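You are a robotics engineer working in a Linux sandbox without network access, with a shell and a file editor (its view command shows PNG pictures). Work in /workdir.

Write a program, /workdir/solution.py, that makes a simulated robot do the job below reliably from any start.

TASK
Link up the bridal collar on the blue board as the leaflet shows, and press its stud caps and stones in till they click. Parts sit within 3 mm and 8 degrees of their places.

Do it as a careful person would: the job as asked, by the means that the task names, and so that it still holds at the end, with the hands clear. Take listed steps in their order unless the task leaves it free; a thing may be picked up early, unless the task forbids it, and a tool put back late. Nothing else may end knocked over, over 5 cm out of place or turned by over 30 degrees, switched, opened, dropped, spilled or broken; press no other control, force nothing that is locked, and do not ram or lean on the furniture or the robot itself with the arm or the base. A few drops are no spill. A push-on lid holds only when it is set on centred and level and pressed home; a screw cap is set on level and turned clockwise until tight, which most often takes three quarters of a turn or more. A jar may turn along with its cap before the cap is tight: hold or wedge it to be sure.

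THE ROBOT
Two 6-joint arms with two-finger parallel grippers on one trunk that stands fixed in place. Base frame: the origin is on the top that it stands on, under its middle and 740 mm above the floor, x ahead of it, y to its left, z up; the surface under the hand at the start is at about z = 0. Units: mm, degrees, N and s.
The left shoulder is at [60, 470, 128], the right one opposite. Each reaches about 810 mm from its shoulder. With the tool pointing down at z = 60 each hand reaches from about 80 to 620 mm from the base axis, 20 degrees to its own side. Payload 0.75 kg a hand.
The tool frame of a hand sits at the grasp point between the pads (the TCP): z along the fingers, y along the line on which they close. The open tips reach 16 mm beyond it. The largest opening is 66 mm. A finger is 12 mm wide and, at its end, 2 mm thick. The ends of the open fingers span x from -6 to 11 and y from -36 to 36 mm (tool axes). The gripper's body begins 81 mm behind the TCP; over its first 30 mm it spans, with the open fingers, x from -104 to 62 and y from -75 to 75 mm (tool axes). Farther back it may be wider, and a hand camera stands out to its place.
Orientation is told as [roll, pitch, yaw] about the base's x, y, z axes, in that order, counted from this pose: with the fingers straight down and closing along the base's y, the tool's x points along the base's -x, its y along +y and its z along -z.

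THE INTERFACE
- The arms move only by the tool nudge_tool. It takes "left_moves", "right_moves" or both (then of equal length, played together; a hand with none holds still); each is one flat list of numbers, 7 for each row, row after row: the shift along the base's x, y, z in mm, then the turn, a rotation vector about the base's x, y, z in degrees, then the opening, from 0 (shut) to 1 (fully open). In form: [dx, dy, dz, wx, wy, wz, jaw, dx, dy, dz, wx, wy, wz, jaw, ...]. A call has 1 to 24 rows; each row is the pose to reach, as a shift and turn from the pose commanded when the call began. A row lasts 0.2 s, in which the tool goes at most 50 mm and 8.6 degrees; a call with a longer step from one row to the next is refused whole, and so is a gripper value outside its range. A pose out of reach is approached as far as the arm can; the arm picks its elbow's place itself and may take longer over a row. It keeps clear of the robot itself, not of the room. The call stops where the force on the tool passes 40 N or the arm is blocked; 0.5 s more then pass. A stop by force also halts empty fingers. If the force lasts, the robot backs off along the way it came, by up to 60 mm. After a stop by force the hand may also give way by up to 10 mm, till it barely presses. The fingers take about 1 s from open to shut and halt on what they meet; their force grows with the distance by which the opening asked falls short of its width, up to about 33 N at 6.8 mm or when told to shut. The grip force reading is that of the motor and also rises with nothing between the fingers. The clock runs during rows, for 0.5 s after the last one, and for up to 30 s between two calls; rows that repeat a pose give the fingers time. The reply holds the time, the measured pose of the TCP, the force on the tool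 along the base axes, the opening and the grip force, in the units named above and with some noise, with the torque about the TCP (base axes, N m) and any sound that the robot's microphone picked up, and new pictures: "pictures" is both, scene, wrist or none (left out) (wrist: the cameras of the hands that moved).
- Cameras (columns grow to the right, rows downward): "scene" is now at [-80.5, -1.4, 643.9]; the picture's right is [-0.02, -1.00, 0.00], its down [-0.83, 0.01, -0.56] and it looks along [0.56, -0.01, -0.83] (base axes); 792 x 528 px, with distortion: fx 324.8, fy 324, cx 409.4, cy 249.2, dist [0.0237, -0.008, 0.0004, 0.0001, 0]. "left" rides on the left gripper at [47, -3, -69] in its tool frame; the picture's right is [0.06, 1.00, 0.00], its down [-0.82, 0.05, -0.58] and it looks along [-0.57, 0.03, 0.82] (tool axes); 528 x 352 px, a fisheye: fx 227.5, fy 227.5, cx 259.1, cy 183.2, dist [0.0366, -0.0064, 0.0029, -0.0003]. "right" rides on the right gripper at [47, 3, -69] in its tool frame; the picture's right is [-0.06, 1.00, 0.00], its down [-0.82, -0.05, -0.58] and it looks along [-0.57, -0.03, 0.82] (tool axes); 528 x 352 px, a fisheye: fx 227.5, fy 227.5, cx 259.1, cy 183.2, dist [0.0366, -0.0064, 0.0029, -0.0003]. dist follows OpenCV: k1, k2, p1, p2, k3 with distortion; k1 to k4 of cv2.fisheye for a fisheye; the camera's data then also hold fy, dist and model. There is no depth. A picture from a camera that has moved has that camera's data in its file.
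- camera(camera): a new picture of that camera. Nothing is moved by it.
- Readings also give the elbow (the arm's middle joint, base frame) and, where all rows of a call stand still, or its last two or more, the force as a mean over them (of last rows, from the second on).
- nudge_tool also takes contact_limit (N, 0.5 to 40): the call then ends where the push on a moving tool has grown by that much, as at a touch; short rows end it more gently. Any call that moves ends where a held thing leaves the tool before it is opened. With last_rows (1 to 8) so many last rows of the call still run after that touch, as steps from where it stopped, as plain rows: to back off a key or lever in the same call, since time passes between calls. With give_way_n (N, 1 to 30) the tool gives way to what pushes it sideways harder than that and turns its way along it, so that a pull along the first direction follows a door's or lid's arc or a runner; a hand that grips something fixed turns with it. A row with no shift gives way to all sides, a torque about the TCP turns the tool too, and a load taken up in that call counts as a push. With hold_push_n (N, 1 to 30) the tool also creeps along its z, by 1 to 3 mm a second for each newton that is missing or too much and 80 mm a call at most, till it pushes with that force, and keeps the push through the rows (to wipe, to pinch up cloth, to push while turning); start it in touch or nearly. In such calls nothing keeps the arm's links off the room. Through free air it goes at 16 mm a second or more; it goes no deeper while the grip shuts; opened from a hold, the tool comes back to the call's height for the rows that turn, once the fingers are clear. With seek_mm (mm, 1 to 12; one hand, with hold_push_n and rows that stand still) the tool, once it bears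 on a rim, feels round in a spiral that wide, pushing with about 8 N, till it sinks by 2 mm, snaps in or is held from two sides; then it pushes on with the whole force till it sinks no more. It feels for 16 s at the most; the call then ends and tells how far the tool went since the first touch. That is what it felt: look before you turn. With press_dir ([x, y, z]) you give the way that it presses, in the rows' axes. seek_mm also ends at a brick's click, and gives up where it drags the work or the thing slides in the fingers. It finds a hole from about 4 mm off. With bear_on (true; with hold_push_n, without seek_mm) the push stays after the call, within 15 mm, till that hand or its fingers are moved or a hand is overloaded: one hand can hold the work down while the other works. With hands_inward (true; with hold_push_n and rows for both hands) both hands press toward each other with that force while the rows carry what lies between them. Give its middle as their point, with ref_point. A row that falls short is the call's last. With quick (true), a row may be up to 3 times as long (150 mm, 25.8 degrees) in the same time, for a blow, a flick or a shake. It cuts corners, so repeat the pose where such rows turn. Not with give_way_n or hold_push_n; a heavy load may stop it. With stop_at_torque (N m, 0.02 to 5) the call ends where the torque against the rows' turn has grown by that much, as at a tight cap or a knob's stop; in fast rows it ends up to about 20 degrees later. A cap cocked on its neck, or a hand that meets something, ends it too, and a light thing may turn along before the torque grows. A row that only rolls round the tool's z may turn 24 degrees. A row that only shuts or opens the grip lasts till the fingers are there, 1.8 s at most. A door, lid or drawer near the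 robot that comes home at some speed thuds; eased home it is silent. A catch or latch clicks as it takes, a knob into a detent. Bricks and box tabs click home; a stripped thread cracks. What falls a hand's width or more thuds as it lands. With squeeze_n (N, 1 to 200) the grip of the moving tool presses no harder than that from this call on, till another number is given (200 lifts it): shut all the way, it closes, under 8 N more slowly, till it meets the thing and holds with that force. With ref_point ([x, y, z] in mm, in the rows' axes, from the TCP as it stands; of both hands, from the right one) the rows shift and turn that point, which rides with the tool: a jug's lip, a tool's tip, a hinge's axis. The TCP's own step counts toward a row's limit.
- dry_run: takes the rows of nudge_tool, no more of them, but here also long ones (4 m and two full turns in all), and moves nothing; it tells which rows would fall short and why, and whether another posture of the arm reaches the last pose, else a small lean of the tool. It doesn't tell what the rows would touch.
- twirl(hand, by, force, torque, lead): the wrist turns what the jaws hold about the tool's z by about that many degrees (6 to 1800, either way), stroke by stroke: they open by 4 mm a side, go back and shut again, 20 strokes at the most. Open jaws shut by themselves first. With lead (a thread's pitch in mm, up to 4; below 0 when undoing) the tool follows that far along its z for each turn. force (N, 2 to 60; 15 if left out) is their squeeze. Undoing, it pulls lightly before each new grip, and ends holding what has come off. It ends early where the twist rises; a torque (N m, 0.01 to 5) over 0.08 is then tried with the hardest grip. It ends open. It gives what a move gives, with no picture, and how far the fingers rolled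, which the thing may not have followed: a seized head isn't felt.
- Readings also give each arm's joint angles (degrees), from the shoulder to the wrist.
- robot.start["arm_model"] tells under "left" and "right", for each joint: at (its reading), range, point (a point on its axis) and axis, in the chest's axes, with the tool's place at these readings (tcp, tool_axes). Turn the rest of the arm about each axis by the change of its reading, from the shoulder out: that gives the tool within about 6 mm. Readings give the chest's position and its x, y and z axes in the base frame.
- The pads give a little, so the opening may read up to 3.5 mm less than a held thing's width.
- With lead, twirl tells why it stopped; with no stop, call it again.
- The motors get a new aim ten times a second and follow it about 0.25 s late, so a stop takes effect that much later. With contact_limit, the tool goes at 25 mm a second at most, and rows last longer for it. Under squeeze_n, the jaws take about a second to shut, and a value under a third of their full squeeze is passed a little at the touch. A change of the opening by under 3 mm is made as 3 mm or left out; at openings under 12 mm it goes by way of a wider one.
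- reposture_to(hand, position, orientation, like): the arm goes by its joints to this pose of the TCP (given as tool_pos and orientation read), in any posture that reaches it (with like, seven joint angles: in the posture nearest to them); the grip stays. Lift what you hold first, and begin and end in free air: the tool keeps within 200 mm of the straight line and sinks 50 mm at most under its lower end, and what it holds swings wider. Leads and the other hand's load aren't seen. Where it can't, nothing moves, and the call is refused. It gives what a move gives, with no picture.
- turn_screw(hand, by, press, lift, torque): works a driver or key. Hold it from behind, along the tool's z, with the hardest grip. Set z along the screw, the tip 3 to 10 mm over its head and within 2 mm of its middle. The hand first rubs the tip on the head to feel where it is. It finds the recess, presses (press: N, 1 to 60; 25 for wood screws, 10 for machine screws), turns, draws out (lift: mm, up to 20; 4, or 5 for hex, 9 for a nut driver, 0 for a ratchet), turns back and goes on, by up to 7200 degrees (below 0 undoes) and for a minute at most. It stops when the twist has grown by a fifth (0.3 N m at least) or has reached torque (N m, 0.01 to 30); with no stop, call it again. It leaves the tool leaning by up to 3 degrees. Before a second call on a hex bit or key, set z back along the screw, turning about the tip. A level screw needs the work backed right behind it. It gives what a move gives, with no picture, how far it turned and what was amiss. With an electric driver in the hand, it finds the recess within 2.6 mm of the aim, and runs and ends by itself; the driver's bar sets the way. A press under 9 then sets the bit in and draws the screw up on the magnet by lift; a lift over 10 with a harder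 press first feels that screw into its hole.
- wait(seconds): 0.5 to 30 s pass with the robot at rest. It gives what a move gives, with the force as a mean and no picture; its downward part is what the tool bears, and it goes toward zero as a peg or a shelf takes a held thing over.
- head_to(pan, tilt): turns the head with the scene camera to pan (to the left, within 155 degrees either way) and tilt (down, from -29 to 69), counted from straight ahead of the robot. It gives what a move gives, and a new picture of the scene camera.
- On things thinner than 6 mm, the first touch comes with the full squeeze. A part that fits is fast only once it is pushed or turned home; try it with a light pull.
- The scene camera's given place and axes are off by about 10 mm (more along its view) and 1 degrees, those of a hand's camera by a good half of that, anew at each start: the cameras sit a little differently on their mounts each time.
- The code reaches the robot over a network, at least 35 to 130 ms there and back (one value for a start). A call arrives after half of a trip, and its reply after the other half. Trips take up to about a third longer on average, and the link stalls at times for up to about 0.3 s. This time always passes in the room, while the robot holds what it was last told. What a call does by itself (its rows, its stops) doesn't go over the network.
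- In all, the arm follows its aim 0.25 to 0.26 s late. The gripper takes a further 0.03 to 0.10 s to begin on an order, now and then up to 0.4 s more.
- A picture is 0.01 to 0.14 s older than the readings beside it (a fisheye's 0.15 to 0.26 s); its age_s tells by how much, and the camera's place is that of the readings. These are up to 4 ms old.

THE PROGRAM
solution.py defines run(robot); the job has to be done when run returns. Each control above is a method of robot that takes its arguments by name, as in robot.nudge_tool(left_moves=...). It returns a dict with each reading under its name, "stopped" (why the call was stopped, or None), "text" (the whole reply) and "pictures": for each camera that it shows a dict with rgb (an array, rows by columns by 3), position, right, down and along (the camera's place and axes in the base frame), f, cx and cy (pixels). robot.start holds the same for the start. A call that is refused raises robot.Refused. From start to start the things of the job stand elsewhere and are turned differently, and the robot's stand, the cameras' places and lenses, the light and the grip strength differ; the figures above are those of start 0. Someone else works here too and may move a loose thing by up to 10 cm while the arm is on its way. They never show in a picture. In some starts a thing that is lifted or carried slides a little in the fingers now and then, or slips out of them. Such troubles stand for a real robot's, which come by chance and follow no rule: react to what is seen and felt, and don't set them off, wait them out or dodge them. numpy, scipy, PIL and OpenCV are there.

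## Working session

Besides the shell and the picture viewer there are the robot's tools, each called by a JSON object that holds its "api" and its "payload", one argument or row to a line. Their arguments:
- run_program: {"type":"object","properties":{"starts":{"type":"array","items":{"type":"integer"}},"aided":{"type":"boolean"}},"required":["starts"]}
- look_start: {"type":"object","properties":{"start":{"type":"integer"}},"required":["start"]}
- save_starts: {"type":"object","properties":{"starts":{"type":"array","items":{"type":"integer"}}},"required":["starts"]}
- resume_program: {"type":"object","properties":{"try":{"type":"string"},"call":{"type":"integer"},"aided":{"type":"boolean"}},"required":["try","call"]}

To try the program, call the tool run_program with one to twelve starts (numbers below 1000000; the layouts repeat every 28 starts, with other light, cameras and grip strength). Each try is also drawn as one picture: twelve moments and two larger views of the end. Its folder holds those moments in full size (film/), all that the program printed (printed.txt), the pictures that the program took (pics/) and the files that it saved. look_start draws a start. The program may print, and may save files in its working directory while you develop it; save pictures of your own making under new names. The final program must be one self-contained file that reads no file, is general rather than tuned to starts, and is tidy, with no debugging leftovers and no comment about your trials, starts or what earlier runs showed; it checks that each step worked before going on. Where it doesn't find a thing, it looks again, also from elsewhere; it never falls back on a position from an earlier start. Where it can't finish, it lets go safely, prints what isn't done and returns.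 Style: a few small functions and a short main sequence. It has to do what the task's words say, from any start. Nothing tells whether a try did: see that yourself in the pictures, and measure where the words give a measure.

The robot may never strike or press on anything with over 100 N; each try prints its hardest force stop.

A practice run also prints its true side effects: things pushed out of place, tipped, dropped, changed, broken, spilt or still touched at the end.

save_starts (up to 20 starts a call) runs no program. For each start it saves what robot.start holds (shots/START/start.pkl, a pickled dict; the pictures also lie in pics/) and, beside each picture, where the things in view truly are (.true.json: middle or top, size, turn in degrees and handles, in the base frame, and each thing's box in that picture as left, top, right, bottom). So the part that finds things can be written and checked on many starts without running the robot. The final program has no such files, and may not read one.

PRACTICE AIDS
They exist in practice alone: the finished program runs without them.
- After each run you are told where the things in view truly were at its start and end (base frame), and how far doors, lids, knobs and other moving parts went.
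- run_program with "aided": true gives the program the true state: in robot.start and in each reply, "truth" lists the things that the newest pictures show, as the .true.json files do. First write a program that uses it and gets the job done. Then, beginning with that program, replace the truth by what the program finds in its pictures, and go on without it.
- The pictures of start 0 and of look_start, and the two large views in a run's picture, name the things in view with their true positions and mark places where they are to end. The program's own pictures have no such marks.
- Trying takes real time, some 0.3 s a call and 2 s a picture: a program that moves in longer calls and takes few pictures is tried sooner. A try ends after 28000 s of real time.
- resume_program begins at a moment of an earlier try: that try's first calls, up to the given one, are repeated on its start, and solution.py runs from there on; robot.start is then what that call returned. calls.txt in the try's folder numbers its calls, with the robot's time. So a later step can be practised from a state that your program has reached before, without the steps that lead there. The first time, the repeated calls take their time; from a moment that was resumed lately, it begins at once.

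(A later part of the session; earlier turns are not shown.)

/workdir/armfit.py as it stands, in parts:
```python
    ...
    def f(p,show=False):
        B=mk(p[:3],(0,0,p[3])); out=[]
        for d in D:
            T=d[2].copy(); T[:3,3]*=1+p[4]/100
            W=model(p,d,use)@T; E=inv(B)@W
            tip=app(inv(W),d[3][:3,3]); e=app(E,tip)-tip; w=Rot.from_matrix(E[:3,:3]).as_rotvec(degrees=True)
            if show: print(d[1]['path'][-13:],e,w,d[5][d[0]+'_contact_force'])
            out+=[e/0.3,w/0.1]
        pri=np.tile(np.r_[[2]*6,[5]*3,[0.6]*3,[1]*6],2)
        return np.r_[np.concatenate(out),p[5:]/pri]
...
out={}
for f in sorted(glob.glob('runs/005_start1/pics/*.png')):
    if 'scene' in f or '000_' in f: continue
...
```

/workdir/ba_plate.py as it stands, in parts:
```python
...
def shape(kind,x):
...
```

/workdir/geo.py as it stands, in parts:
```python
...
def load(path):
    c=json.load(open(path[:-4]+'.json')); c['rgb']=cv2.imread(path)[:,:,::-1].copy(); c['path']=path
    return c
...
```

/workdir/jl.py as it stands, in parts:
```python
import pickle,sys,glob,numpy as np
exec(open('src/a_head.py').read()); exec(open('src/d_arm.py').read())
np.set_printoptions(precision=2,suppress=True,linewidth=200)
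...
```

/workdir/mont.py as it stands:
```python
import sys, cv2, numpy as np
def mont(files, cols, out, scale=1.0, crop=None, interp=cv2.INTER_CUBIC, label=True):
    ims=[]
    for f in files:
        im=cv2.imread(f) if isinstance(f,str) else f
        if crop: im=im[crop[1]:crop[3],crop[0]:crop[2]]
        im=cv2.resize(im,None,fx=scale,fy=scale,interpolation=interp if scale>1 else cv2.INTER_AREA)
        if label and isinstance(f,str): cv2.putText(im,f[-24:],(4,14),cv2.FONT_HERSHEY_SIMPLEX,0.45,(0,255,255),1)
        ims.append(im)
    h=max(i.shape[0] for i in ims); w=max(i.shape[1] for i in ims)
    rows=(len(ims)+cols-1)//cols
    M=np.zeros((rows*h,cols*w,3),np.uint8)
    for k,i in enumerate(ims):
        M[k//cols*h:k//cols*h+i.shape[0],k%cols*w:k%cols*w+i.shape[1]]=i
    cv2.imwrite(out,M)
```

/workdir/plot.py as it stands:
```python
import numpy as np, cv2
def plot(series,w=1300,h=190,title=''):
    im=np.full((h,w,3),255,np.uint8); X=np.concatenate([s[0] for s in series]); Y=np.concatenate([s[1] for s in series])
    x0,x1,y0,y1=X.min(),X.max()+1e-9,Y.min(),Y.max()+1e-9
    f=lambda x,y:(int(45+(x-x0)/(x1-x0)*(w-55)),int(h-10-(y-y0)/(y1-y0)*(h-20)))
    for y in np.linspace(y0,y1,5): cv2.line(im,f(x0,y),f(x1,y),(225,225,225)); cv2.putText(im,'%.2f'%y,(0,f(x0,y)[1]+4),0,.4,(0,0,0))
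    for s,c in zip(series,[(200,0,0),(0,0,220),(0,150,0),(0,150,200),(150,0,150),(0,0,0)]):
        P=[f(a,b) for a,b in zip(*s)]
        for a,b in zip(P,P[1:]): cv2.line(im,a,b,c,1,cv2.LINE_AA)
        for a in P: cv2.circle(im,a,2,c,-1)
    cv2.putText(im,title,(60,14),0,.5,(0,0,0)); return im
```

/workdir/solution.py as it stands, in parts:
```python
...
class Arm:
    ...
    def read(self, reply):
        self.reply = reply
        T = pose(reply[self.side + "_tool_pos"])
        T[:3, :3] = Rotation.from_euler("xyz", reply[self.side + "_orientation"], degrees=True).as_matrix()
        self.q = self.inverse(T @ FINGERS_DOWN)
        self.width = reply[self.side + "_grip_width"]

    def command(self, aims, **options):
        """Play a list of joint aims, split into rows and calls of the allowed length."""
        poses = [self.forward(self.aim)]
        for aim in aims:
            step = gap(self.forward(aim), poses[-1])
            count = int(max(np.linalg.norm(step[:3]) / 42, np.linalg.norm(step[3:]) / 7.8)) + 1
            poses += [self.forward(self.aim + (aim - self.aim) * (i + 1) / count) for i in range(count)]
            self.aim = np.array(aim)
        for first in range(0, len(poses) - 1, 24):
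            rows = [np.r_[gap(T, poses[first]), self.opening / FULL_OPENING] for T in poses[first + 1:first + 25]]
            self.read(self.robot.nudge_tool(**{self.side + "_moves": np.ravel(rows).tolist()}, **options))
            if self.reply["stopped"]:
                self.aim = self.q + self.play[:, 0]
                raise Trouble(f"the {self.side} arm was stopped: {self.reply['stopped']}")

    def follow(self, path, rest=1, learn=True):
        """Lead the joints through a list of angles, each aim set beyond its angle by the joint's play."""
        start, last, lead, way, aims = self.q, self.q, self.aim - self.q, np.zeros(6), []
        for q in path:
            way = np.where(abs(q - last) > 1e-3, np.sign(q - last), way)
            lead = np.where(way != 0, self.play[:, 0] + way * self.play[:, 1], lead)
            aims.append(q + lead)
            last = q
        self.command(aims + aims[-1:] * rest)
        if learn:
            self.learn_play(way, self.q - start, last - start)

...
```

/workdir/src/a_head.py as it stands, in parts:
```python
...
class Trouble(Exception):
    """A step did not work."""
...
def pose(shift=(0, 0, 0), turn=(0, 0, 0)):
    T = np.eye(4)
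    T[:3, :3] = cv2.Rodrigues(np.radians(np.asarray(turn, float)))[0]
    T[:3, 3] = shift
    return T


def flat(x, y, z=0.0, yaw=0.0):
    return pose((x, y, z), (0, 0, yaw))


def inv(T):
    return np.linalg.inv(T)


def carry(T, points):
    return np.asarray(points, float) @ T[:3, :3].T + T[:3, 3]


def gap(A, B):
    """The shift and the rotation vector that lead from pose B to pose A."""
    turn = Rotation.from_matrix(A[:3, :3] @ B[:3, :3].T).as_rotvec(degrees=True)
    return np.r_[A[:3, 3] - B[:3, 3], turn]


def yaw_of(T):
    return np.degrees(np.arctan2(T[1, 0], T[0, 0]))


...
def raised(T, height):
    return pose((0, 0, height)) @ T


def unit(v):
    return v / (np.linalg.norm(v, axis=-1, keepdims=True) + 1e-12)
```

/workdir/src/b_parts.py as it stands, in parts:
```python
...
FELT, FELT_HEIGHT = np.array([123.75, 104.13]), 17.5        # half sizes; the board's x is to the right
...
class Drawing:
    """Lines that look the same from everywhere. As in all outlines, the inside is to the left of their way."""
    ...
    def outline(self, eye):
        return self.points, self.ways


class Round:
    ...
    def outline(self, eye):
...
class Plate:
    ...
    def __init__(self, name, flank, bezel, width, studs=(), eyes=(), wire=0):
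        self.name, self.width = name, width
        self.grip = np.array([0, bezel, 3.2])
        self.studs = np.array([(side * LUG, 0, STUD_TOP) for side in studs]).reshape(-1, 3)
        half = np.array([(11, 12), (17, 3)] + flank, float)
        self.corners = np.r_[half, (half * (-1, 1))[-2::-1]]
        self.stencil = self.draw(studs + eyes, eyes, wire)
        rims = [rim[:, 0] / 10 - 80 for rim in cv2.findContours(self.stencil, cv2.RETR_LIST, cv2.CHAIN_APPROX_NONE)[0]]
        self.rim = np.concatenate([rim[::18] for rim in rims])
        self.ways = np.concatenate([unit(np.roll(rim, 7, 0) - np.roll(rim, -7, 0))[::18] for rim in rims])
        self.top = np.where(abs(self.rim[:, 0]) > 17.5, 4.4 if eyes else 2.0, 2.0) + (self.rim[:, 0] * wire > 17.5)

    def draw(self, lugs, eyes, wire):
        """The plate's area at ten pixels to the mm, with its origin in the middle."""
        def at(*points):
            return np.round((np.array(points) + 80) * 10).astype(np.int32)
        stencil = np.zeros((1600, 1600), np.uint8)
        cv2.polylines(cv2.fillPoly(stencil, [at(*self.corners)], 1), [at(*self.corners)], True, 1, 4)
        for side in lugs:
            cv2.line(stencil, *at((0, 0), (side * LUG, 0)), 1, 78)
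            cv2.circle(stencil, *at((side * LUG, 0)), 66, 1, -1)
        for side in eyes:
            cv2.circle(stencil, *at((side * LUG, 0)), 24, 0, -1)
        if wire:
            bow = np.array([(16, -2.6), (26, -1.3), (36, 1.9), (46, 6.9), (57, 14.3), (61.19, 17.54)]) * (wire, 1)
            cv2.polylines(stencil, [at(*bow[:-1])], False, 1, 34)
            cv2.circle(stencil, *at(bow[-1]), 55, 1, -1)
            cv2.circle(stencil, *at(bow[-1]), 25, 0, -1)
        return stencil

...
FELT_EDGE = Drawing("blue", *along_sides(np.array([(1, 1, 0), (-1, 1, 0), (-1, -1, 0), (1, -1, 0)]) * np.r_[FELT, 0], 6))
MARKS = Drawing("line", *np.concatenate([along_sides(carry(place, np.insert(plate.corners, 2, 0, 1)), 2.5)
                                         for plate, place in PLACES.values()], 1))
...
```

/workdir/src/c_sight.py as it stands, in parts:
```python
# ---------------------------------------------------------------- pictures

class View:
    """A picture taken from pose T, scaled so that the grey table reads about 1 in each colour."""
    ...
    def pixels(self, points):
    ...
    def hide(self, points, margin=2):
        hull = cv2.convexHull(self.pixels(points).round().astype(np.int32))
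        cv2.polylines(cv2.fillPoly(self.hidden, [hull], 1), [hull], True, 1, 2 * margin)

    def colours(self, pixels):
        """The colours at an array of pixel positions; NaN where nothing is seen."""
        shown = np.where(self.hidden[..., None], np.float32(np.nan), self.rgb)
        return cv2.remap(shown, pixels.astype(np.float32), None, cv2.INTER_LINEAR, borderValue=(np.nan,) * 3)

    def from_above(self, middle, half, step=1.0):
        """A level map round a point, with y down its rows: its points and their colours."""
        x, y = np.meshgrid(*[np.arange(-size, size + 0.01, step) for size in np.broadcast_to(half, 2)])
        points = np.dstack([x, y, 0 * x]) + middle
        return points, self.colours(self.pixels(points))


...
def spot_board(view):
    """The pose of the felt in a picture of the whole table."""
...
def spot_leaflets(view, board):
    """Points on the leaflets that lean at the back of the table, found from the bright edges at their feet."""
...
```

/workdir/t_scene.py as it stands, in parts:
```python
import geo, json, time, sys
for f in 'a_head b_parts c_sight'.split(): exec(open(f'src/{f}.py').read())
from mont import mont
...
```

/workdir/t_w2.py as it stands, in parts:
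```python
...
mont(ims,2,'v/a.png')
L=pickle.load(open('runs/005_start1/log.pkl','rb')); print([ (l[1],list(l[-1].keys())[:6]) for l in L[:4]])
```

View /workdir/v/a.png

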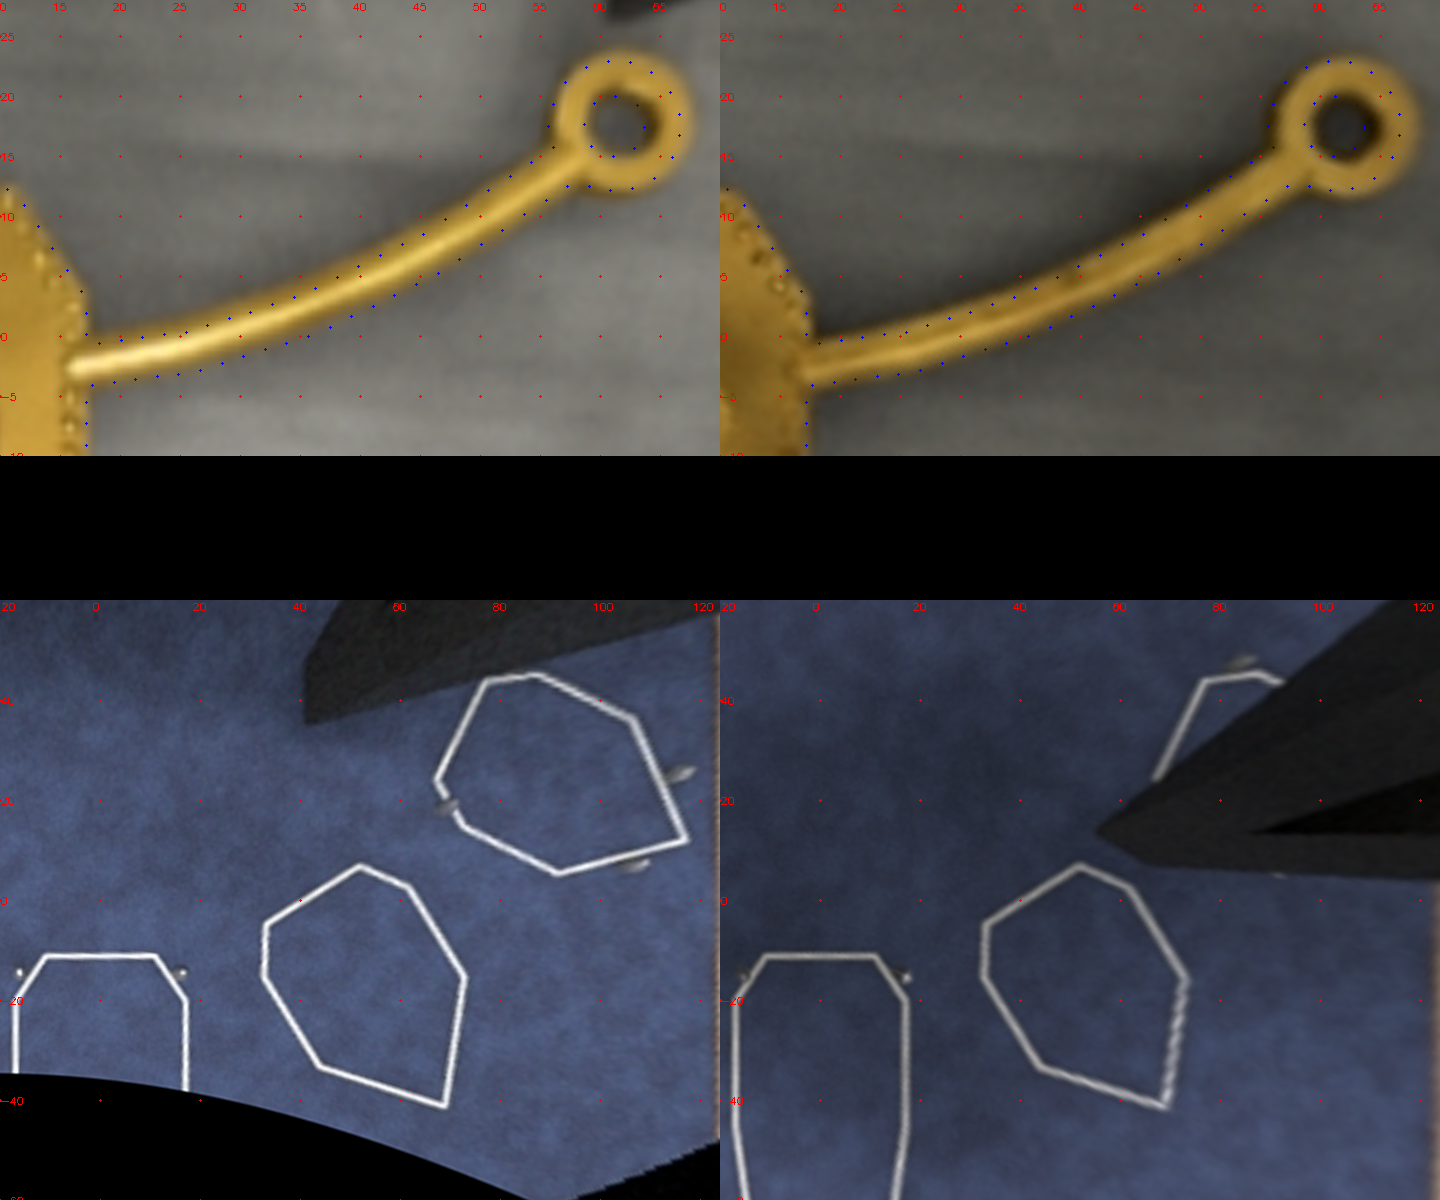

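```bash
cd /workdir && cp src/d_arm.py src/old_d_arm.txt && python - <<'E'
s=open('src/b_parts.py').read()
s=s.replace("(26, -1.3), (36, 1.9), (46, 6.9), (57, 14.3), (61.19, 17.54)","(26, -0.8), (36, 2.6), (46, 7.3), (57.5, 14.5), (61.4, 17.6)").replace("False, 1, 34)","False, 1, 30)")
s=s.replace("+ (self.rim[:, 0] * wire > 17.5)","+ 0.5 * (self.rim[:, 0] * wire > 17.5)")
i=s.index("TIPS = ")
s=s[:i]+'''# A hand's frame lies between its fingertips: z up the fingers, y along their travel, x away from its camera.
FINGER_EDGES = (((-5.64, 3.01, 2.27), (-14.28, 22.4, 46.29), 20), ((0.7, -0.02, 0.01), (-3.62, 0.06, -0.14), 5),
                ((27.83, 6.46, 63.15), (5.97, 0.37, 3.69), 30))
FINGER_HULL = np.array([(4.7, 0, 0), (-4.9, 0, 0), (-5.2, 2, 0), (-14.3, 22.4, 46.3), (-20, 40, 59), (3, 60, 77),
                        (33, 8, 77)])


def finger_edges(opening):
    points = np.concatenate([np.linspace(*edge) for edge in FINGER_EDGES]) + (0, opening / 2, 0)
    ways = np.concatenate([[unit(np.subtract(a, b))] * count for a, b, count in FINGER_EDGES])
    return Drawing("dark", np.r_[points, points * (1, -1, 1)], np.r_[ways, ways * (-1, 1, -1)])


def clearance(hand, opening, points):
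    """The least distance from a hand's fingers, body and camera to some points."""
    x, y, z = carry(inv(hand), points).T
    fingers = np.max([abs(y) - opening / 2 - 2 - 0.44 * z, x - 5 - 0.38 * z, -x - 5 - 0.2 * z, -z, z - 97], 0)
    body = np.max([abs(y) - 75, x - 107, -x - 60, 97 - z], 0)
    camera = np.max([abs(y) - 25, x + 25, -x - 66, 68 - z], 0)
    return min(fingers.min(), body.min() - 8, camera.min() - 8)


'''
open('src/b_parts.py','w').write(s)
s=open('src/a_head.py').read()
s+=''
open('src/a_head.py','w').write(s)
E
cat > src/d_arm.py <<'E'
# ---------------------------------------------------------------- one arm

LINKS = ((0, 0, 0), (0, 0, 0), (59.55, 0, 300), (0, 0, 300), (0, 0, 0), (0, 0, 0))
JOINT_AXES = np.eye(3)[[2, 1, 1, 2, 1, 2]]
WRIST, TOOL_POINT = np.array([2.7, 0, 216.3]), np.array([2.7, 0, 16.6])     # in the hand's frame
FULL_OPENING, FULL_STRETCH, SAFE_HEIGHT, LANE = 66.0, 594.0, 70.0, (230.0, 320.0)


def camera_pose(picture):
    T = pose(picture["position"])
    T[:3, :3] = Rotation.from_matrix(np.transpose([picture[axis] for axis in ("right", "down", "along")])).as_matrix()
    return T


class Arm:
    """An arm that is moved by its joint angles, with their errors and their play made up for."""

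    def __init__(self, robot, side):
        self.robot, self.side = robot, side
        self.shoulder = np.array([60.0, 470.0 if side == "left" else -470.0, 128.0])
        self.base, self.offsets, self.flange = np.eye(4), np.zeros(6), np.eye(4)
        self.play = np.array([[0.0, half] for half in (0.2, 1.0, 0.45, 0.3, 0.3, 0.3)])      # middle, half width
        self.play_doubt = np.array([np.diag([0.3, 0.3 * half]) ** 2 for half in self.play[:, 1]])
        self.opening, self.grey, self.heard = FULL_OPENING, (100, 100, 100), ""
        self.read(robot.start)
        self.aim = self.q.copy()
        self.mount = inv(self.hand()) @ camera_pose(robot.start["pictures"][side])

    def forward(self, q):
        T = pose(self.shoulder)
        for link, axis, angle in zip(LINKS, JOINT_AXES, q):
            T = T @ pose(link, axis * angle)
        return T @ pose(turn=(0, 180, 0)) @ pose(-WRIST)

    def inverse(self, T, limit=1000.0):
        x, y, z = carry(T, WRIST) - self.shoulder
        upper, fore, kink = np.linalg.norm(LINKS[2]), LINKS[3][2], np.arctan2(LINKS[2][0], LINKS[2][2])
        out = min(np.hypot(x, y), np.sqrt(limit ** 2 - z ** 2))
        bend = np.arccos(np.clip((out ** 2 + z ** 2 - upper ** 2 - fore ** 2) / (2 * upper * fore), -1, 1))
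        lift = np.arctan2(out, z) - np.arctan2(fore * np.sin(bend), upper + fore * np.cos(bend))
        q = np.degrees([np.arctan2(y, x), lift - kink, bend + kink])
        R = inv(pose(turn=(0, 0, q[0])) @ pose(turn=(0, q[1] + q[2], 0))) @ T @ pose(turn=(0, 180, 0))
        return np.r_[q, np.degrees([np.arctan2(R[1, 2], R[0, 2]), np.arccos(R[2, 2]), np.arctan2(R[2, 1], -R[2, 0])])]

    def hand(self, q=None):
        """Where the hand truly is."""
        return self.base @ self.forward((self.q if q is None else q) + self.offsets) @ self.flange

    def joints(self, T):
        """The joint readings that put the hand at T, or as near to it as the arm stretches."""
        return self.inverse(inv(self.base) @ T @ inv(self.flange), FULL_STRETCH) - self.offsets

    def stretch(self, T):
        return np.linalg.norm(carry(inv(self.base) @ T, WRIST) - self.shoulder)

    def bearing(self, point):
        x, y, _ = point - carry(self.base, self.shoulder)
        return np.degrees(np.arctan2(y, x))

    def read(self, reply):
        T = pose(reply[self.side + "_tool_pos"])
        T[:3, :3] = Rotation.from_euler("xyz", reply[self.side + "_orientation"], degrees=True).as_matrix()
        self.q = self.inverse(T @ pose(-TOOL_POINT))
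        self.width = reply[self.side + "_grip_width"]
        self.force = np.array(reply[self.side + "_contact_force"])
        self.heard += reply["text"]

    def look(self, masked=True):
        view = View(self.robot.camera(camera=self.side)["pictures"][self.side], self.hand() @ self.mount, self.grey)
        for side in (1, -1) if masked else ():
            view.hide(carry(self.hand(), (FINGER_HULL + (0, self.width / 2, 0)) * (1, side, 1)))
        return view

    def command(self, aims, **options):
        """Play a list of joint aims, split into rows and calls of the allowed length."""
        def tool(q):
            return self.forward(q) @ pose(TOOL_POINT)
        poses = [tool(self.aim)]
        for aim in aims:
            step = gap(tool(aim), poses[-1])
            count = int(max(np.linalg.norm(step[:3]) / 42, np.linalg.norm(step[3:]) / 7.8)) + 1
            poses += [tool(q) for q in np.linspace(self.aim, aim, count + 1)[1:]]
            self.aim = np.array(aim)
        for first in range(0, len(poses) - 1, 24):
            rows = [np.r_[gap(T, poses[first]), self.opening / FULL_OPENING] for T in poses[first + 1:first + 25]]
            reply = self.robot.nudge_tool(**{self.side + "_moves": np.ravel(rows).tolist()}, **options)
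            self.read(reply)
            if reply["stopped"]:
                self.aim = self.q + self.play[:, 0]
                raise Trouble(f"the {self.side} arm was stopped: {reply['stopped']}")

    def follow(self, path, free=True):
        """Lead the joints through a list of angles, each aim set beyond its angle by the joint's play."""
        start, last, lead, way, aims = self.q, self.q, self.aim - self.q, np.zeros(6), []
        for q in path:
            way = np.where(abs(q - last) > 0.01, np.sign(q - last), way)
            lead = np.where(way != 0, self.play[:, 0] + way * self.play[:, 1], lead)
            aims.append(q + lead)
            last = q
        self.command(aims + aims[-1:])
        if free:
            self.learn_play(way, np.linalg.norm(self.q[:3] - start[:3]))

    def learn_play(self, way, travel):
        for j, (half, doubt) in enumerate(zip(self.play[:, 1], self.play_doubt)):
            doubt += np.diag([1.0, 0.3]) * 0.001 * (1 + min(travel, 40)) * half
            row = np.array([1, way[j]]) * abs(way[j])
            gain = doubt @ row / (row @ doubt @ row + 0.02 * half)
            self.play[j] += gain * (self.aim[j] - self.q[j] - row @ self.play[j])
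            self.play[j, 1] = np.clip(self.play[j, 1], 0.05, 2.0)
            doubt -= np.outer(gain, row @ doubt)

    def route(self, poses, step):
        """Joint angles along straight lines through some poses, with the wrist turning evenly."""
        path, A = [self.q], self.hand()
        for B in poses:
            qa, qb = path[-1], self.joints(B)
            ends = carry(A, WRIST), carry(B, WRIST)
            count = int(max(np.linalg.norm(ends[1] - ends[0]) / step, abs(qb - qa)[3:].max() / 7)) + 1
            for wrist, even in zip(np.linspace(*ends, count + 1)[1:], np.linspace(qa, qb, count + 1)[1:]):
                q = np.r_[self.joints(pose(wrist - carry(B, WRIST)) @ B)[:3], even[3:]]
                q[4] += (even - q)[1:3].sum()
                path.append(q)
            A = B
        return path[1:]

    def go(self, T, within=2.0, via=(), step=35.0):
        """Move the hand to T, and mend its place till it is that near; tell if it is."""
        self.follow(self.route([*via, T], step))
        goal = self.joints(T)
        for _ in range(6):
            miss = gap(self.hand(goal), self.hand())
            if np.linalg.norm(miss[:3] * (1, 1, 0.7)) < within and abs(miss[3:]).max() < 0.5 + within / 2:
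                return True
            self.follow([np.where(abs(goal - self.q) > (0.04, 0.06, 0.08, 0.15, 0.15, 0.4), goal, self.q)])
        return False

    def travel(self, T, within=3.0):
        """Move to T above the things on the table, and do the long moves and the turns in the clear lane."""
        ends = [raised(S, max(SAFE_HEIGHT - S[2, 3], 0)) for S in (self.hand(), T)]
        lane = [pose((np.clip(S[0, 3], *LANE) - S[0, 3], 0, 0)) @ S for S in ends]
        way = gap(T, self.hand())
        near = np.linalg.norm(way[:2]) < 45 and abs(self.joints(T) - self.q)[3:].max() < 20
        return self.go(T, within, [] if near else [ends[0], *lane, ends[1]])

    def set_opening(self, opening):
        self.opening = min(opening, FULL_OPENING)
        self.command([self.aim] * 2)

    def park(self):
        self.travel(flat(300, self.shoulder[1], 210), 30)

    def calibrate(self, sightings):
        """Fit the arm's errors to pairs of joint readings and true camera poses."""
        spread = np.array([25, 25, 5, 3] + [3] * 4 + [1, 1, 1, 0.5, 0.5, 3])

        def misses(x):
            errors = x * spread
            self.base = pose(self.shoulder) @ flat(*errors[:4]) @ pose(-self.shoulder)
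            self.offsets, self.flange = np.r_[0, errors[4:8], 0], pose(errors[8:11], errors[11:])
            return np.concatenate([x] + [gap(self.hand(q) @ self.mount, T) / np.repeat([0.4, 0.15], 3)
                                         for q, T in sightings])
        return abs(misses(optimize.least_squares(misses, np.zeros(14), loss="soft_l1", f_scale=3).x)[14:]).max()


E
cat > src/e_bench.py <<'E'
# ---------------------------------------------------------------- the bench

def ring(middle, radius, heights):
    angles = np.linspace(0, 2 * np.pi, max(12, int(radius)), endpoint=False)
    return np.concatenate([np.c_[radius * np.cos(angles), radius * np.sin(angles), 0 * angles + z] for z in heights]) + middle


def grey_of(view, y):
    """The colour of the bare table as this view's camera sees it."""
    return np.nanmedian(view.from_above((280, y, 0), (130, 110), 4)[1], (0, 1)) * 100


class Bench:
    """The arms and all that is known of the table. Its frame is the one in which the board was first seen."""

    def __init__(self, robot):
        self.robot = robot
        self.arms = [Arm(robot, side) for side in ("left", "right")]
        self.laid, self.seated = {}, []         # the plates on the board by name; the caps and stones in them

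    def survey(self):
        for arm in self.arms:
            arm.park()
        picture = self.robot.head_to(pan=0, tilt=62)["pictures"]["scene"]
        self.scene_grey = grey_of(View(picture, camera_pose(picture)), -330)
        view = View(picture, camera_pose(picture), self.scene_grey)
        T, share = spot_board(view)
        if share < 0.6:
            raise Trouble("the blue board is not in sight")
        self.board = flat(*T[:2, 3], FELT_HEIGHT, yaw_of(T))
        self.scene_pose = view.T = self.board @ inv(T) @ view.T
        self.leaflets = spot_leaflets(view, self.board)

    def scene(self):
        for arm in self.arms:
            if arm.hand()[2, 3] < 180 or abs(arm.hand()[1, 3]) < 420:
                arm.park()
        return View(self.robot.camera(camera="scene")["pictures"]["scene"], self.scene_pose, self.scene_grey)

    def obstacles(self, arm):
        rim = carry(self.board, np.concatenate([FELT_EDGE.points * size for size in (1.01, 1.07)]) + (0, 0, 3))
        own = [ring((0, 0, 0), 35, range(0, 330, 15)), ring((0, 0, 0), 55, [15]),
               ring(arm.shoulder * (1, 1, 0), 80, range(0, 180, 15)), ring(arm.shoulder * (1, 1, 0), 112, [20])]
        placed = [ring(T[:3, 3], part.radius, [part.height - 4]) for part, T in self.seated]
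        return np.concatenate([self.leaflets, rim, carry(arm.base, np.concatenate(own)), *placed])


def tie_to_fingers(arm):
    """Find where the hand's camera sits from the edges of its own fingers."""
    view = arm.look(masked=False)
    view.rgb = view.lens["rgb"].astype(np.float32) / np.float32(arm.grey)
    T, share = fit([view], finger_edges(FULL_OPENING), arm.hand(), (5, 5, 7, 0.7, 0.7, 0.7), (30, 20, 10, 5, 3, 2, 2))
    if share > 0.7:
        arm.mount = inv(T) @ view.T
    return share > 0.7


def tie_to_board(bench, arm):
    """Look at the board from several postures and fit the arm's errors to what is seen."""
    middle, sightings = bench.board[:3, 3], []
    bearing = arm.bearing(middle)
    distance = np.linalg.norm((middle - arm.shoulder)[:2])
    for back, aside, height, lean, roll, turn in ((60, 0, 170, 12, 0, 0), (150, 0, 130, 30, 0, 0), (40, 50, 110, 5, -18, 30),
                                                  (40, -50, 110, 5, 18, -30), (0, 20, 75, 0, 0, -80), (0, -20, 75, 0, 0, 80),
                                                  (20, 0, 70, 0, 0, 0), (110, 0, 220, 15, 0, 0), (90, 0, 70, 40, 0, 0)):
        T = flat(*middle[:2], height, bearing) @ pose((-max(back, distance - 540), aside, 0))
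        T = T @ pose(turn=(0, -lean, 0)) @ pose(turn=(roll, 0, 0)) @ flat(0, 0, 0, turn)
        if clearance(T, FULL_OPENING, bench.obstacles(arm)) < 20:
            continue
        arm.travel(T, 30)
        view = arm.look()
        if not sightings and not tie_to_fingers(arm):
            continue
        view.T = arm.hand() @ arm.mount
        B, _ = fit([view], FELT_EDGE, bench.board, (20, 20, 20, 4, 4, 4), (45, 25, 12, 6, 3))
        B, share = fit([view], MARKS, B, (3, 3, 3, 1, 1, 1), (5, 3, 2, 2))
        if share > 0.7:
            sightings.append((arm.q, bench.board @ inv(B) @ view.T))
            worst = arm.calibrate(sightings)
    if len(sightings) < 5 or worst > 8:
        raise Trouble(f"the {arm.side} camera could not be tied to the board")
    note("calibrated", arm.side, len(sightings), worst, gap(arm.base, np.eye(4)), arm.offsets, gap(arm.flange, np.eye(4)))
    arm.sightings = sightings


E
cat > src/z_dev.py <<'E'


# ---- development logging
import pickle as _pickle, time as _time, traceback as _tb, sys as _sys
LOG, FITS = [], []


def note(*a):
    print('[%d]' % (len(LOG) - 1), *[round(float(x), 2) if isinstance(x, (float, np.floating)) else x for x in a])


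class _Rec:
    def __init__(self, robot):
        self._r = robot
        self.start = robot.start
        self.Refused = robot.Refused
        self._keep('start', {}, robot.start)

    def _keep(self, name, kw, r):
        d = dict(r)
        d['pictures'] = {c: {k: v for k, v in p.items() if k != 'rgb'} for c, p in (r.get('pictures') or {}).items()}
        for p in (r.get('pictures') or {}).values():
            p['call'] = len(LOG)
        LOG.append((name, kw, d))
        extra = [l for l in r['text'].split('\n') if l and not l.startswith(('t:', 'left_', 'right_', 'left joints', 'right joints', 'chest', 'head', 'pictures'))]
        if extra and name not in ('camera', 'start'):
            print('  [%d t=%s]' % (len(LOG) - 1, r.get('t')), extra)

    def __getattr__(self, name):
        def call(**kw):
            r = getattr(self._r, name)(**kw)
            self._keep(name, kw, r)
            return r
        return call


_fit, _run = fit, run


def fit(views, shape, start, spread, *a, **k):
    T, share = _fit(views, shape, start, spread, *a, **k)
    FITS.append(dict(calls=[v.lens.get('call') for v in views], poses=[v.T for v in views], shape=getattr(shape, 'name', shape.shade), start=start, T=T,
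                     share=share, spread=spread, by=_sys._getframe(1).f_code.co_name, grey=[(v.lens['rgb'].mean((0, 1)) / v.rgb.mean((0, 1))) for v in views],
                     hidden=[cv2.imencode('.png', v.hidden)[1] for v in views]))
    return T, share


def run(robot):
    np.set_printoptions(precision=2, suppress=True, linewidth=200)
    try:
        _run(_Rec(robot))
    finally:
        _pickle.dump(LOG, open('log.pkl', 'wb'))
        _pickle.dump(FITS, open('fits.pkl', 'wb'))
        print('cpu', round(_time.process_time(), 1))
E
cat > t_main.py <<'E'
def run(robot):
    bench = Bench(robot)
    bench.survey()
    note('board', bench.board[:3, 3], yaw_of(bench.board))
    for arm in bench.arms:
        arm.grey = grey_of(arm.look(), 0.75 * arm.shoulder[1])
        tie_to_board(bench, arm)
        for q, T in arm.sightings: note(gap(arm.hand(q) @ arm.mount, T))
        # stiffness test on the felt
        P = bench.board @ flat(-70 if arm.side == 'left' else 70, -70)
        T = flat(*P[:3, 3], arm.bearing(P[:3, 3]))
        arm.opening = 0
        arm.travel(raised(T, 20), 1)
        for h in list(range(6, -16, -2)) + list(range(-12, 10, 4)):
            arm.follow([arm.joints(raised(T, h))], free=False) if h > 3 else arm.command([arm.joints(raised(T, h)) + lead] * 3)
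            if h == 4: lead = arm.aim - arm.q
            note(h, gap(arm.hand(), T), arm.force, arm.aim - arm.q)
        arm.opening = 66
        arm.park()
E
cat > b.sh <<'E'
cat src/a_head.py src/b_parts.py src/c_sight.py src/d_arm.py src/e_bench.py "$@" src/z_dev.py > solution.py && python -m py_compile solution.py
E
sh b.sh t_main.py
```

```text
(no output)
```

{"api": "run_program", "payload": {
  "starts": [1]
}}

```text
start 1: the program crashed; ended at 131 s after 76 calls; force stops 1, the hardest at 43 N; side effects: none; picture: runs/013_start1/film.png
truly, at the start (base frame, mm): long pendant plate middle [220.0, 197.0, 6.0], turned -148.0 degrees; left end plate middle [428.0, 313.0, 5.0], turned 163.0 degrees; right end plate middle [344.0, 181.0, 5.0], turned -86.0 degrees; link plate middle [116.0, 322.0, 4.0], turned 134.0 degrees; link plate middle [295.0, 315.0, 4.0], turned 77.0 degrees; stud cap middle [396.0, 43.0, 6.0], turned 116.0 degrees; stud cap middle [294.0, -386.0, 6.0], turned 29.0 degrees; stud cap middle [204.0, -455.0, 6.0], turned -76.0 degrees; stud cap middle [285.0, -262.0, 6.0], turned 41.0 degrees; red cabochon middle [190.0, -292.0, 8.0], turned 132.0 degrees; white cabochon middle [392.0, -131.0, 7.0], turned 101.0 degrees; white cabochon middle [392.0, -233.0, 7.0], turned 54.0 degrees; green cabochon middle [404.0, -300.0, 8.0], turned 71.0 degrees; green cabochon middle [256.0, -211.0, 8.0], turned 42.0 degrees; blue cabochon middle [263.0, -327.0, 8.0], turned -10.0 degrees; blue cabochon middle [331.0, -216.0, 8.0], turned 89.0 degrees
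truly, at the end (base frame, mm): long pendant plate middle [220.0, 197.0, 6.0], turned -148.0 degrees; left end plate middle [428.0, 313.0, 5.0], turned 163.0 degrees; right end plate middle [344.0, 181.0, 5.0], turned -86.0 degrees; link plate middle [116.0, 322.0, 4.0], turned 134.0 degrees; link plate middle [295.0, 315.0, 4.0], turned 77.0 degrees; stud cap middle [396.0, 43.0, 6.0], turned 116.0 degrees; stud cap middle [294.0, -386.0, 6.0], turned 29.0 degrees; stud cap middle [204.0, -455.0, 6.0], turned -76.0 degrees; red cabochon middle [190.0, -292.0, 8.0], turned 132.0 degrees; white cabochon middle [392.0, -131.0, 7.0], turned 101.0 degrees; white cabochon middle [392.0, -233.0, 7.0], turned 54.0 degrees; green cabochon middle [404.0, -300.0, 8.0], turned 71.0 degrees; green cabochon middle [256.0, -211.0, 8.0], turned 42.0 degrees; blue cabochon middle [263.0, -327.0, 8.0], turned -10.0 degrees; blue cabochon middle [331.0, -216.0, 8.0], turned 89.0 degrees; small prong setting middle [260.0, 477.0, 9.0], turned -93.0 degrees
58] [ 0.   -0.05  0.06  0.5  -0.62  0.  ] [-0.63  0.23  0.71  0.18 -0.08 -0.28]
[63] [-0.33  0.   -0.15 -0.02 -0.08 -0.01]
[63] [ 0.25 -0.36 -0.2   0.01  0.02  0.  ]
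[63] [0.32 0.16 0.1  0.06 0.06 0.02]
[63] [-0.29 -0.32  0.15  0.07 -0.14  0.05]
[63] [ 0.04 -0.21  0.08  0.04  0.01  0.01]
[63] [ 0.16 -0.22 -0.05  0.03  0.05 -0.03]
[63] [-0.51  1.    0.11 -0.15 -0.1  -0.05]
[63] [ 0.33  0.15 -0.07 -0.06  0.03 -0.05]
[67] 6 [ 1.18 -0.87  6.57 -0.13 -0.06 -0.27] [0.  0.7 3.2] [ 0.47  1.15 -0.46 -0.89 -0.19  0.74]
[68] 4 [-0.59 -1.17  3.56 -0.04 -0.09 -0.07] [ 0.4 -0.3  2.5] [ 0.23  1.23 -0.82 -0.23  0.18  0.  ]
[69] 2 [-1.88 -1.26  0.29 -0.3   0.4   0.52] [-2.6 -5.8  6.5] [ 0.18  1.09 -1.   -0.57  0.09  0.66]
[70] 0 [-1.9  -1.25  0.19 -0.27  0.49  0.52] [-2.  -5.6 11.3] [ 0.23  1.29 -0.87 -0.69 -0.23  0.77]
[71] -2 [-1.9  -1.25  0.19 -0.27  0.49  0.52] [ -3.2 -10.4  15.4] [ 0.23  1.5  -0.74 -0.69 -0.57  0.78]
[72] -4 [-1.9  -1.25  0.19 -0.27  0.49  0.52] [-2.9 -9.8 17.1] [ 0.23  1.71 -0.62 -0.69 -0.91  0.78]
[73] -6 [-1.9  -1.25  0.19 -0.27  0.49  0.52] [ -2.4 -10.9  24.8] [ 0.23  1.92 -0.49 -0.69 -1.24  0.78]
[74] -8 [-1.9  -1.25  0.19 -0.27  0.49  0.52] [ -2.6 -12.3  28.9] [ 0.23  2.14 -0.37 -0.69 -1.58  0.78]
[75] -10 [-1.89 -1.23  0.19 -0.18  0.46  0.52] [ -2.6 -13.8  32.7] [ 0.23  2.41 -0.34 -0.69 -1.78  0.78]
  [76 t=130.6] ['stops so far: 1, the hardest at 43 N', 'stopped in row 3 (right hand): the force on the tool passed its limit at 43 N (the readings are from after the stop); the commanded pose is now the measured one']
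cpu 3.1
Traceback (most recent call last):
  File "solution.py", line 654, in run
    _run(_Rec(robot))
    ~~~~^^^^^^^^^^^^^
  File "solution.py", line 599, in run
    arm.follow([arm.joints(raised(T, h))], free=False) if h > 3 else arm.command([arm.joints(raised(T, h)) + lead] * 3)
                                                                     ~~~~~~~~~~~^^^^^^^^^^^^^^^^^^^^^^^^^^^^^^^^^^^^^^^
  File "solution.py", line 424, in command
    raise Trouble(f"the {self.side} arm was stopped: {reply['stopped']}")
<run_path>.Trouble: the right arm was stopped: stopped in row 3 (right hand): the force on the tool passed its limit at 43 N (the readings are from after the stop); the commanded pose is now the measured one
```

```bash
cd /workdir && head -50 runs/013_start1/printed.txt; ls runs/013_start1/pics | tr '\n' ' '
```

```text
[3] board [251.59 -31.54  17.5 ] -89.45
[23] calibrated left 8 1.3 [ 6.32 -3.07 -0.88  0.    0.    1.42] [ 0.   -0.17 -0.29 -2.35  0.35  0.  ] [-0.33  0.28  1.41 -0.21 -0.22 -1.96]
[23] [ 0.25 -0.3   0.14  0.07  0.11 -0.06]
[23] [ 0.15  0.01 -0.47 -0.05  0.03  0.04]
[23] [-0.39  0.16  0.27 -0.07 -0.16 -0.02]
[23] [-0.13  0.23 -0.08 -0.09 -0.07  0.07]
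[23] [-0.01  0.09  0.01 -0.03 -0.07 -0.01]
[23] [ 0.09  0.15 -0.08 -0.06 -0.06 -0.03]
[23] [-0.31 -0.52  0.25  0.16  0.06  0.01]
[23] [ 0.35  0.15 -0.04  0.07  0.06 -0.03]
[27] 6 [ 1.2  -0.09  6.15 -0.04 -0.11  0.06] [ 1.  -1.9  4.1] [ 0.08  0.97 -0.52 -0.13  0.3   0.37]
[28] 4 [ 1.12 -0.3   3.95 -0.04 -0.11  0.07] [-0.1 -1.8  3.3] [ 0.1   0.93 -0.49 -0.49  0.31  0.41]
[29] 2 [-0.77 -0.33  1.1  -0.19  0.36  0.19] [ 0.7 -2.5  2.3] [ 0.02  0.89 -0.61 -0.05  0.56  0.31]
[30] 0 [-0.76 -0.23  0.1  -0.19  0.35  0.2 ] [ 0.5 -1.2 10.3] [ 0.01  0.99 -0.57 -0.05  0.41  0.31]
[31] -2 [-0.66 -0.23  0.1  -0.19  0.35  0.2 ] [ 0.7 -0.1 14.3] [ 0.    1.16 -0.43 -0.05  0.1   0.3 ]
[32] -4 [-0.74 -0.25  0.09 -0.29  0.32  0.2 ] [ 0.9  1.4 16.5] [ 0.02  1.4  -0.41 -0.06 -0.06  0.32]
[33] -6 [-0.74 -0.25  0.09 -0.29  0.32  0.2 ] [-0.2  2.3 18.4] [ 0.02  1.58 -0.28 -0.05 -0.37  0.31]
[34] -8 [-0.71 -0.2   0.08 -0.47  0.26  0.21] [-1.8  2.5 22.2] [ 0.01  1.89 -0.38 -0.06 -0.38  0.33]
[35] -10 [-0.71 -0.2   0.08 -0.47  0.26  0.21] [-0.3  2.9 23.4] [ 0.01  2.07 -0.26 -0.06 -0.68  0.32]
[36] -12 [-0.69 -0.22  0.07 -0.57  0.22  0.22] [-0.8  6.4 27.7] [ 0.01  2.32 -0.24 -0.07 -0.84  0.33]
[37] -14 [-0.67 -0.24  0.07 -0.66  0.19  0.22] [-2.   7.8 31.3] [ 0.02  2.56 -0.22 -0.07 -1.01  0.34]
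[38] -12 [-0.67 -0.24  0.07 -0.66  0.19  0.22] [-1.5  6.8 27.1] [ 0.02  2.37 -0.34 -0.07 -0.7   0.34]
[39] -8 [-0.67 -0.24  0.07 -0.66  0.19  0.22] [-0.6  5.2 19.5] [ 0.02  2.01 -0.58 -0.07 -0.1   0.34]
[40] -4 [-0.67 -0.24  0.07 -0.66  0.19  0.22] [-0.7  8.  10.6] [ 0.02  1.65 -0.83 -0.08  0.51  0.34]
[41] 0 [-0.69 -0.3   0.08 -0.48  0.26  0.01] [-0.6  5.7  3.9] [ 0.02  1.17 -0.87 -0.07  0.85  0.13]
[42] 4 [ 0.29 -0.    3.86  0.02  0.01 -0.13] [-0.3  2.8 -4.3] [ 0.15 -1.16 -1.25 -0.02  0.53  0.19]
[43] 8 [ 0.34 -0.94  6.18  0.21  0.09 -0.06] [-0.1  1.5 -3.6] [ 0.17 -1.59 -0.89  0.01  0.39  0.27]
[63] calibrated right 8 2.5 [ 0.18 -5.11  1.86  0.    0.    0.58] [ 0.   -0.05  0.06  0.5  -0.62  0.  ] [-0.63  0.23  0.71  0.18 -0.08 -0.28]
[63] [-0.33  0.   -0.15 -0.02 -0.08 -0.01]
[63] [ 0.25 -0.36 -0.2   0.01  0.02  0.  ]
[63] [0.32 0.16 0.1  0.06 0.06 0.02]
[63] [-0.29 -0.32  0.15  0.07 -0.14  0.05]
[63] [ 0.04 -0.21  0.08  0.04  0.01  0.01]
[63] [ 0.16 -0.22 -0.05  0.03  0.05 -0.03]
[63] [-0.51  1.    0.11 -0.15 -0.1  -0.05]
[63] [ 0.33  0.15 -0.07 -0.06  0.03 -0.05]
[67] 6 [ 1.18 -0.87  6.57 -0.13 -0.06 -0.27] [0.  0.7 3.2] [ 0.47  1.15 -0.46 -0.89 -0.19  0.74]
[68] 4 [-0.59 -1.17  3.56 -0.04 -0.09 -0.07] [ 0.4 -0.3  2.5] [ 0.23  1.23 -0.82 -0.23  0.18  0.  ]
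[69] 2 [-1.88 -1.26  0.29 -0.3   0.4   0.52] [-2.6 -5.8  6.5] [ 0.18  1.09 -1.   -0.57  0.09  0.66]
[70] 0 [-1.9  -1.25  0.19 -0.27  0.49  0.52] [-2.  -5.6 11.3] [ 0.23  1.29 -0.87 -0.69 -0.23  0.77]
[71] -2 [-1.9  -1.25  0.19 -0.27  0.49  0.52] [ -3.2 -10.4  15.4] [ 0.23  1.5  -0.74 -0.69 -0.57  0.78]
[72] -4 [-1.9  -1.25  0.19 -0.27  0.49  0.52] [-2.9 -9.8 17.1] [ 0.23  1.71 -0.62 -0.69 -0.91  0.78]
[73] -6 [-1.9  -1.25  0.19 -0.27  0.49  0.52] [ -2.4 -10.9  24.8] [ 0.23  1.92 -0.49 -0.69 -1.24  0.78]
[74] -8 [-1.9  -1.25  0.19 -0.27  0.49  0.52] [ -2.6 -12.3  28.9] [ 0.23  2.14 -0.37 -0.69 -1.58  0.78]
[75] -10 [-1.89 -1.23  0.19 -0.18  0.46  0.52] [ -2.6 -13.8  32.7] [ 0.23  2.41 -0.34 -0.69 -1.78  0.78]
  [76 t=130.6] ['stops so far: 1, the hardest at 43 N', 'stopped in row 3 (right hand): the force on the tool passed its limit at 43 N (the readings are from after the stop); the commanded pose is now the measured one']
cpu 3.1
Traceback (most recent call last):
000_left.json 000_left.png 000_right.json 000_right.png 000_scene.json 000_scene.png 004_scene.json 004_scene.png 005_left.json 005_left.png 007_left.json 007_left.png 008_left.json 008_left.png 011_left.json 011_left.png 014_left.json 014_left.png 018_left.json 018_left.png 022_left.json 022_left.png 025_left.json 025_left.png 027_left.json 027_left.png 030_left.json 030_left.png 057_right.json 057_right.png 059_right.json 059_right.png 060_right.json 060_right.png 063_right.json 063_right.png 065_right.json 065_right.png 068_right.json 068_right.png 072_right.json 072_right.png 075_right.json 075_right.png 077_right.json 077_right.png 080_right.json 080_right.png 
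```

```bash
cd /workdir && cat > dev.py <<'E'
import geo, json, time, sys, glob, pickle
for f in 'a_head b_parts c_sight d_arm'.split(): exec(open(f'src/{f}.py').read())
from mont import mont
from plot import plot
np.set_printoptions(precision=2,suppress=True,linewidth=200)
SH={p.name:p for p in (PENDANT,LEFT_END,RIGHT_END,LINK,CAP,WHITE,RED,BLUE,GREEN)}; SH.update(line=MARKS,blue=FELT_EDGE,dark=finger_edges(66))
def show(v,items,centre=None,half=60,scale=4,gain=110):
    im=np.clip(v.rgb*gain,0,255).astype(np.uint8); im[...,2][v.hidden>0]//=2
    im=cv2.resize(im,None,fx=scale,fy=scale,interpolation=cv2.INTER_CUBIC)
    for k,(shape,T) in enumerate(items):
        P=shape if isinstance(shape,np.ndarray) else shape.outline(carry(inv(T),v.T[:3,3]))[0]
        for u in v.pixels(carry(T,P)): cv2.circle(im,tuple(((u+.5)*scale-.5).round().astype(int)),1,[(255,0,255),(0,255,255),(255,255,255)][k%3],-1)
    if centre is not None:
        im=cv2.getRectSubPix(im,(2*half*scale,)*2,tuple(float(round(a)) for a in (v.pixels(centre)+.5)*scale))
    return im[:,:,::-1].copy()
class Run:
    def __init__(s,n):
        s.dir=glob.glob(f'runs/{n}*')[0]; s.log=pickle.load(open(s.dir+'/log.pkl','rb')); s.fits=pickle.load(open(s.dir+'/fits.pkl','rb'))
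        fs=[f for f in sorted(glob.glob(s.dir+'/pics/*.png'),key=lambda f:int(f.split('/')[-1].split('_')[0])) if not f.split('/')[-1].startswith('000_')]
        cs=[i for i,l in enumerate(s.log) if i for c in l[2]['pictures']]; s.file=dict(zip(cs,fs))
    def view(s,f,k=0):
        v=View(geo.load(s.file[f['calls'][k]]),f['poses'][k],f['grey'][k]); v.hidden=cv2.imdecode(f['hidden'][k],0); return v
    def tile(s,f,half=None,size=300):
        sh=SH[f['shape']]; half=half or (30 if isinstance(sh,Round) else 100); v=s.view(f,-1)
        im=show(v,[(sh,f['T'])],carry(f['T'],(0,0,6) if isinstance(sh,Round) else (0,-15,0)),half,max(1,round(size/2/half))); im=cv2.resize(im,(size,size),interpolation=cv2.INTER_AREA)
        cv2.putText(im,'%d %s %.2f'%(f['calls'][-1],f['by'],f['share']),(3,13),0,.45,(0,255,255)); return im
    def joints(s,side):
        class R: start=dict(s.log[0][2],pictures={side:s.log[0][2]['pictures'][side]})
        A=Arm(R,side); C=A.forward(A.q)@pose(TOOL_POINT); out=[]
        for i,(name,kw,r) in enumerate(s.log):
            if side+'_moves' in kw:
                for m in np.array(kw[side+'_moves']).reshape(-1,7):
                    T=C.copy(); T[:3,:3]=pose(turn=m[3:6])[:3,:3]@C[:3,:3]; T[:3,3]+=m[:3]
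                C=T; A.read(r); out.append((i,A.inverse(C@pose(-TOOL_POINT)),A.q.copy(),r))
                if r['stopped']: C=A.forward(A.q)@pose(TOOL_POINT)
        return A,out
E
python - <<'E'
exec(open('dev.py').read())
R=Run('013')
for side,lo,hi in (('left',30,41),('right',69,75)):
    A,o=R.joints(side); X=[];Y=[]
    for i,aim,q,r in o:
        if lo<=i<=hi:
            T=A.forward(q)@pose(TOOL_POINT); J=np.transpose([gap(A.forward(q+1e-3*d)@pose(TOOL_POINT),T)/1e-3 for d in np.eye(6)])
            tau=-(np.degrees(J[:3].T@r[side+'_contact_force'])/1000+J[3:].T@r[side+'_wrist_torque']); X.append(aim-q); Y.append(tau); print(i,aim-q,tau)
    X=np.array(X);Y=np.array(Y); print([np.polyfit(X[:,j],Y[:,j],1).round(2) for j in (1,2,4)])
E
```

```text
30 [ 0.01  0.99 -0.57 -0.05  0.41  0.31] [-0.13  4.59  2.98 -0.07  0.06  0.05]
31 [ 0.    1.16 -0.43 -0.05  0.1   0.3 ] [-0.34  6.18  3.58 -0.15 -0.26  0.04]
32 [ 0.02  1.4  -0.41 -0.06 -0.06  0.32] [-0.62  7.08  3.74 -0.29 -0.49  0.05]
33 [ 0.02  1.58 -0.28 -0.05 -0.37  0.31] [-0.19  7.73  3.75 -0.15 -0.81 -0.01]
34 [ 0.01  1.89 -0.38 -0.06 -0.38  0.33] [ 0.38  9.18  4.36  0.15 -1.12  0.08]
35 [ 0.01  2.07 -0.26 -0.06 -0.68  0.32] [-0.31  9.73  4.68 -0.11 -1.12  0.07]
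36 [ 0.01  2.32 -0.24 -0.07 -0.84  0.33] [-0.53 11.2   4.51 -0.2  -1.94  0.07]
37 [ 0.02  2.56 -0.22 -0.07 -1.01  0.34] [-0.21 12.59  4.84 -0.07 -2.32  0.1 ]
38 [ 0.02  2.37 -0.34 -0.07 -0.7   0.34] [-0.26 10.91  4.2  -0.1  -2.01  0.06]
39 [ 0.02  2.01 -0.58 -0.07 -0.1   0.34] [-0.47  7.96  3.09 -0.17 -1.35  0.08]
40 [ 0.02  1.65 -0.83 -0.08  0.51  0.34] [-0.72  4.06  0.17 -0.22 -1.53  0.05]
41 [ 0.02  1.17 -0.87 -0.07  0.85  0.13] [-0.49  1.43 -0.67 -0.12 -0.91  0.06]
[array([ 5.48, -1.94]), array([7.6 , 6.69]), array([ 0.77, -1.  ])]
69 [ 0.18  1.09 -1.   -0.57  0.09  0.66] [-0.29  2.1  -0.54 -0.06 -1.12  0.03]
70 [ 0.23  1.29 -0.87 -0.69 -0.23  0.77] [-0.07  3.75  0.52  0.07 -1.31  0.01]
71 [ 0.23  1.5  -0.74 -0.69 -0.57  0.78] [ 0.08  4.89 -0.27  0.06 -2.3  -0.01]
72 [ 0.23  1.71 -0.62 -0.69 -0.91  0.78] [ 0.1   5.54  0.32  0.09 -2.25  0.01]
73 [ 0.23  1.92 -0.49 -0.69 -1.24  0.78] [ 0.45  8.15  1.57  0.2  -2.77 -0.02]
74 [ 0.23  2.14 -0.37 -0.69 -1.58  0.78] [ 0.53  9.61  2.07  0.27 -3.07  0.  ]
75 [ 0.23  2.41 -0.34 -0.69 -1.78  0.78] [ 0.71 10.89  2.42  0.32 -3.42  0.  ]
[array([ 6.79, -5.27]), array([4.22, 3.54]), array([ 1.21, -1.25])]
```

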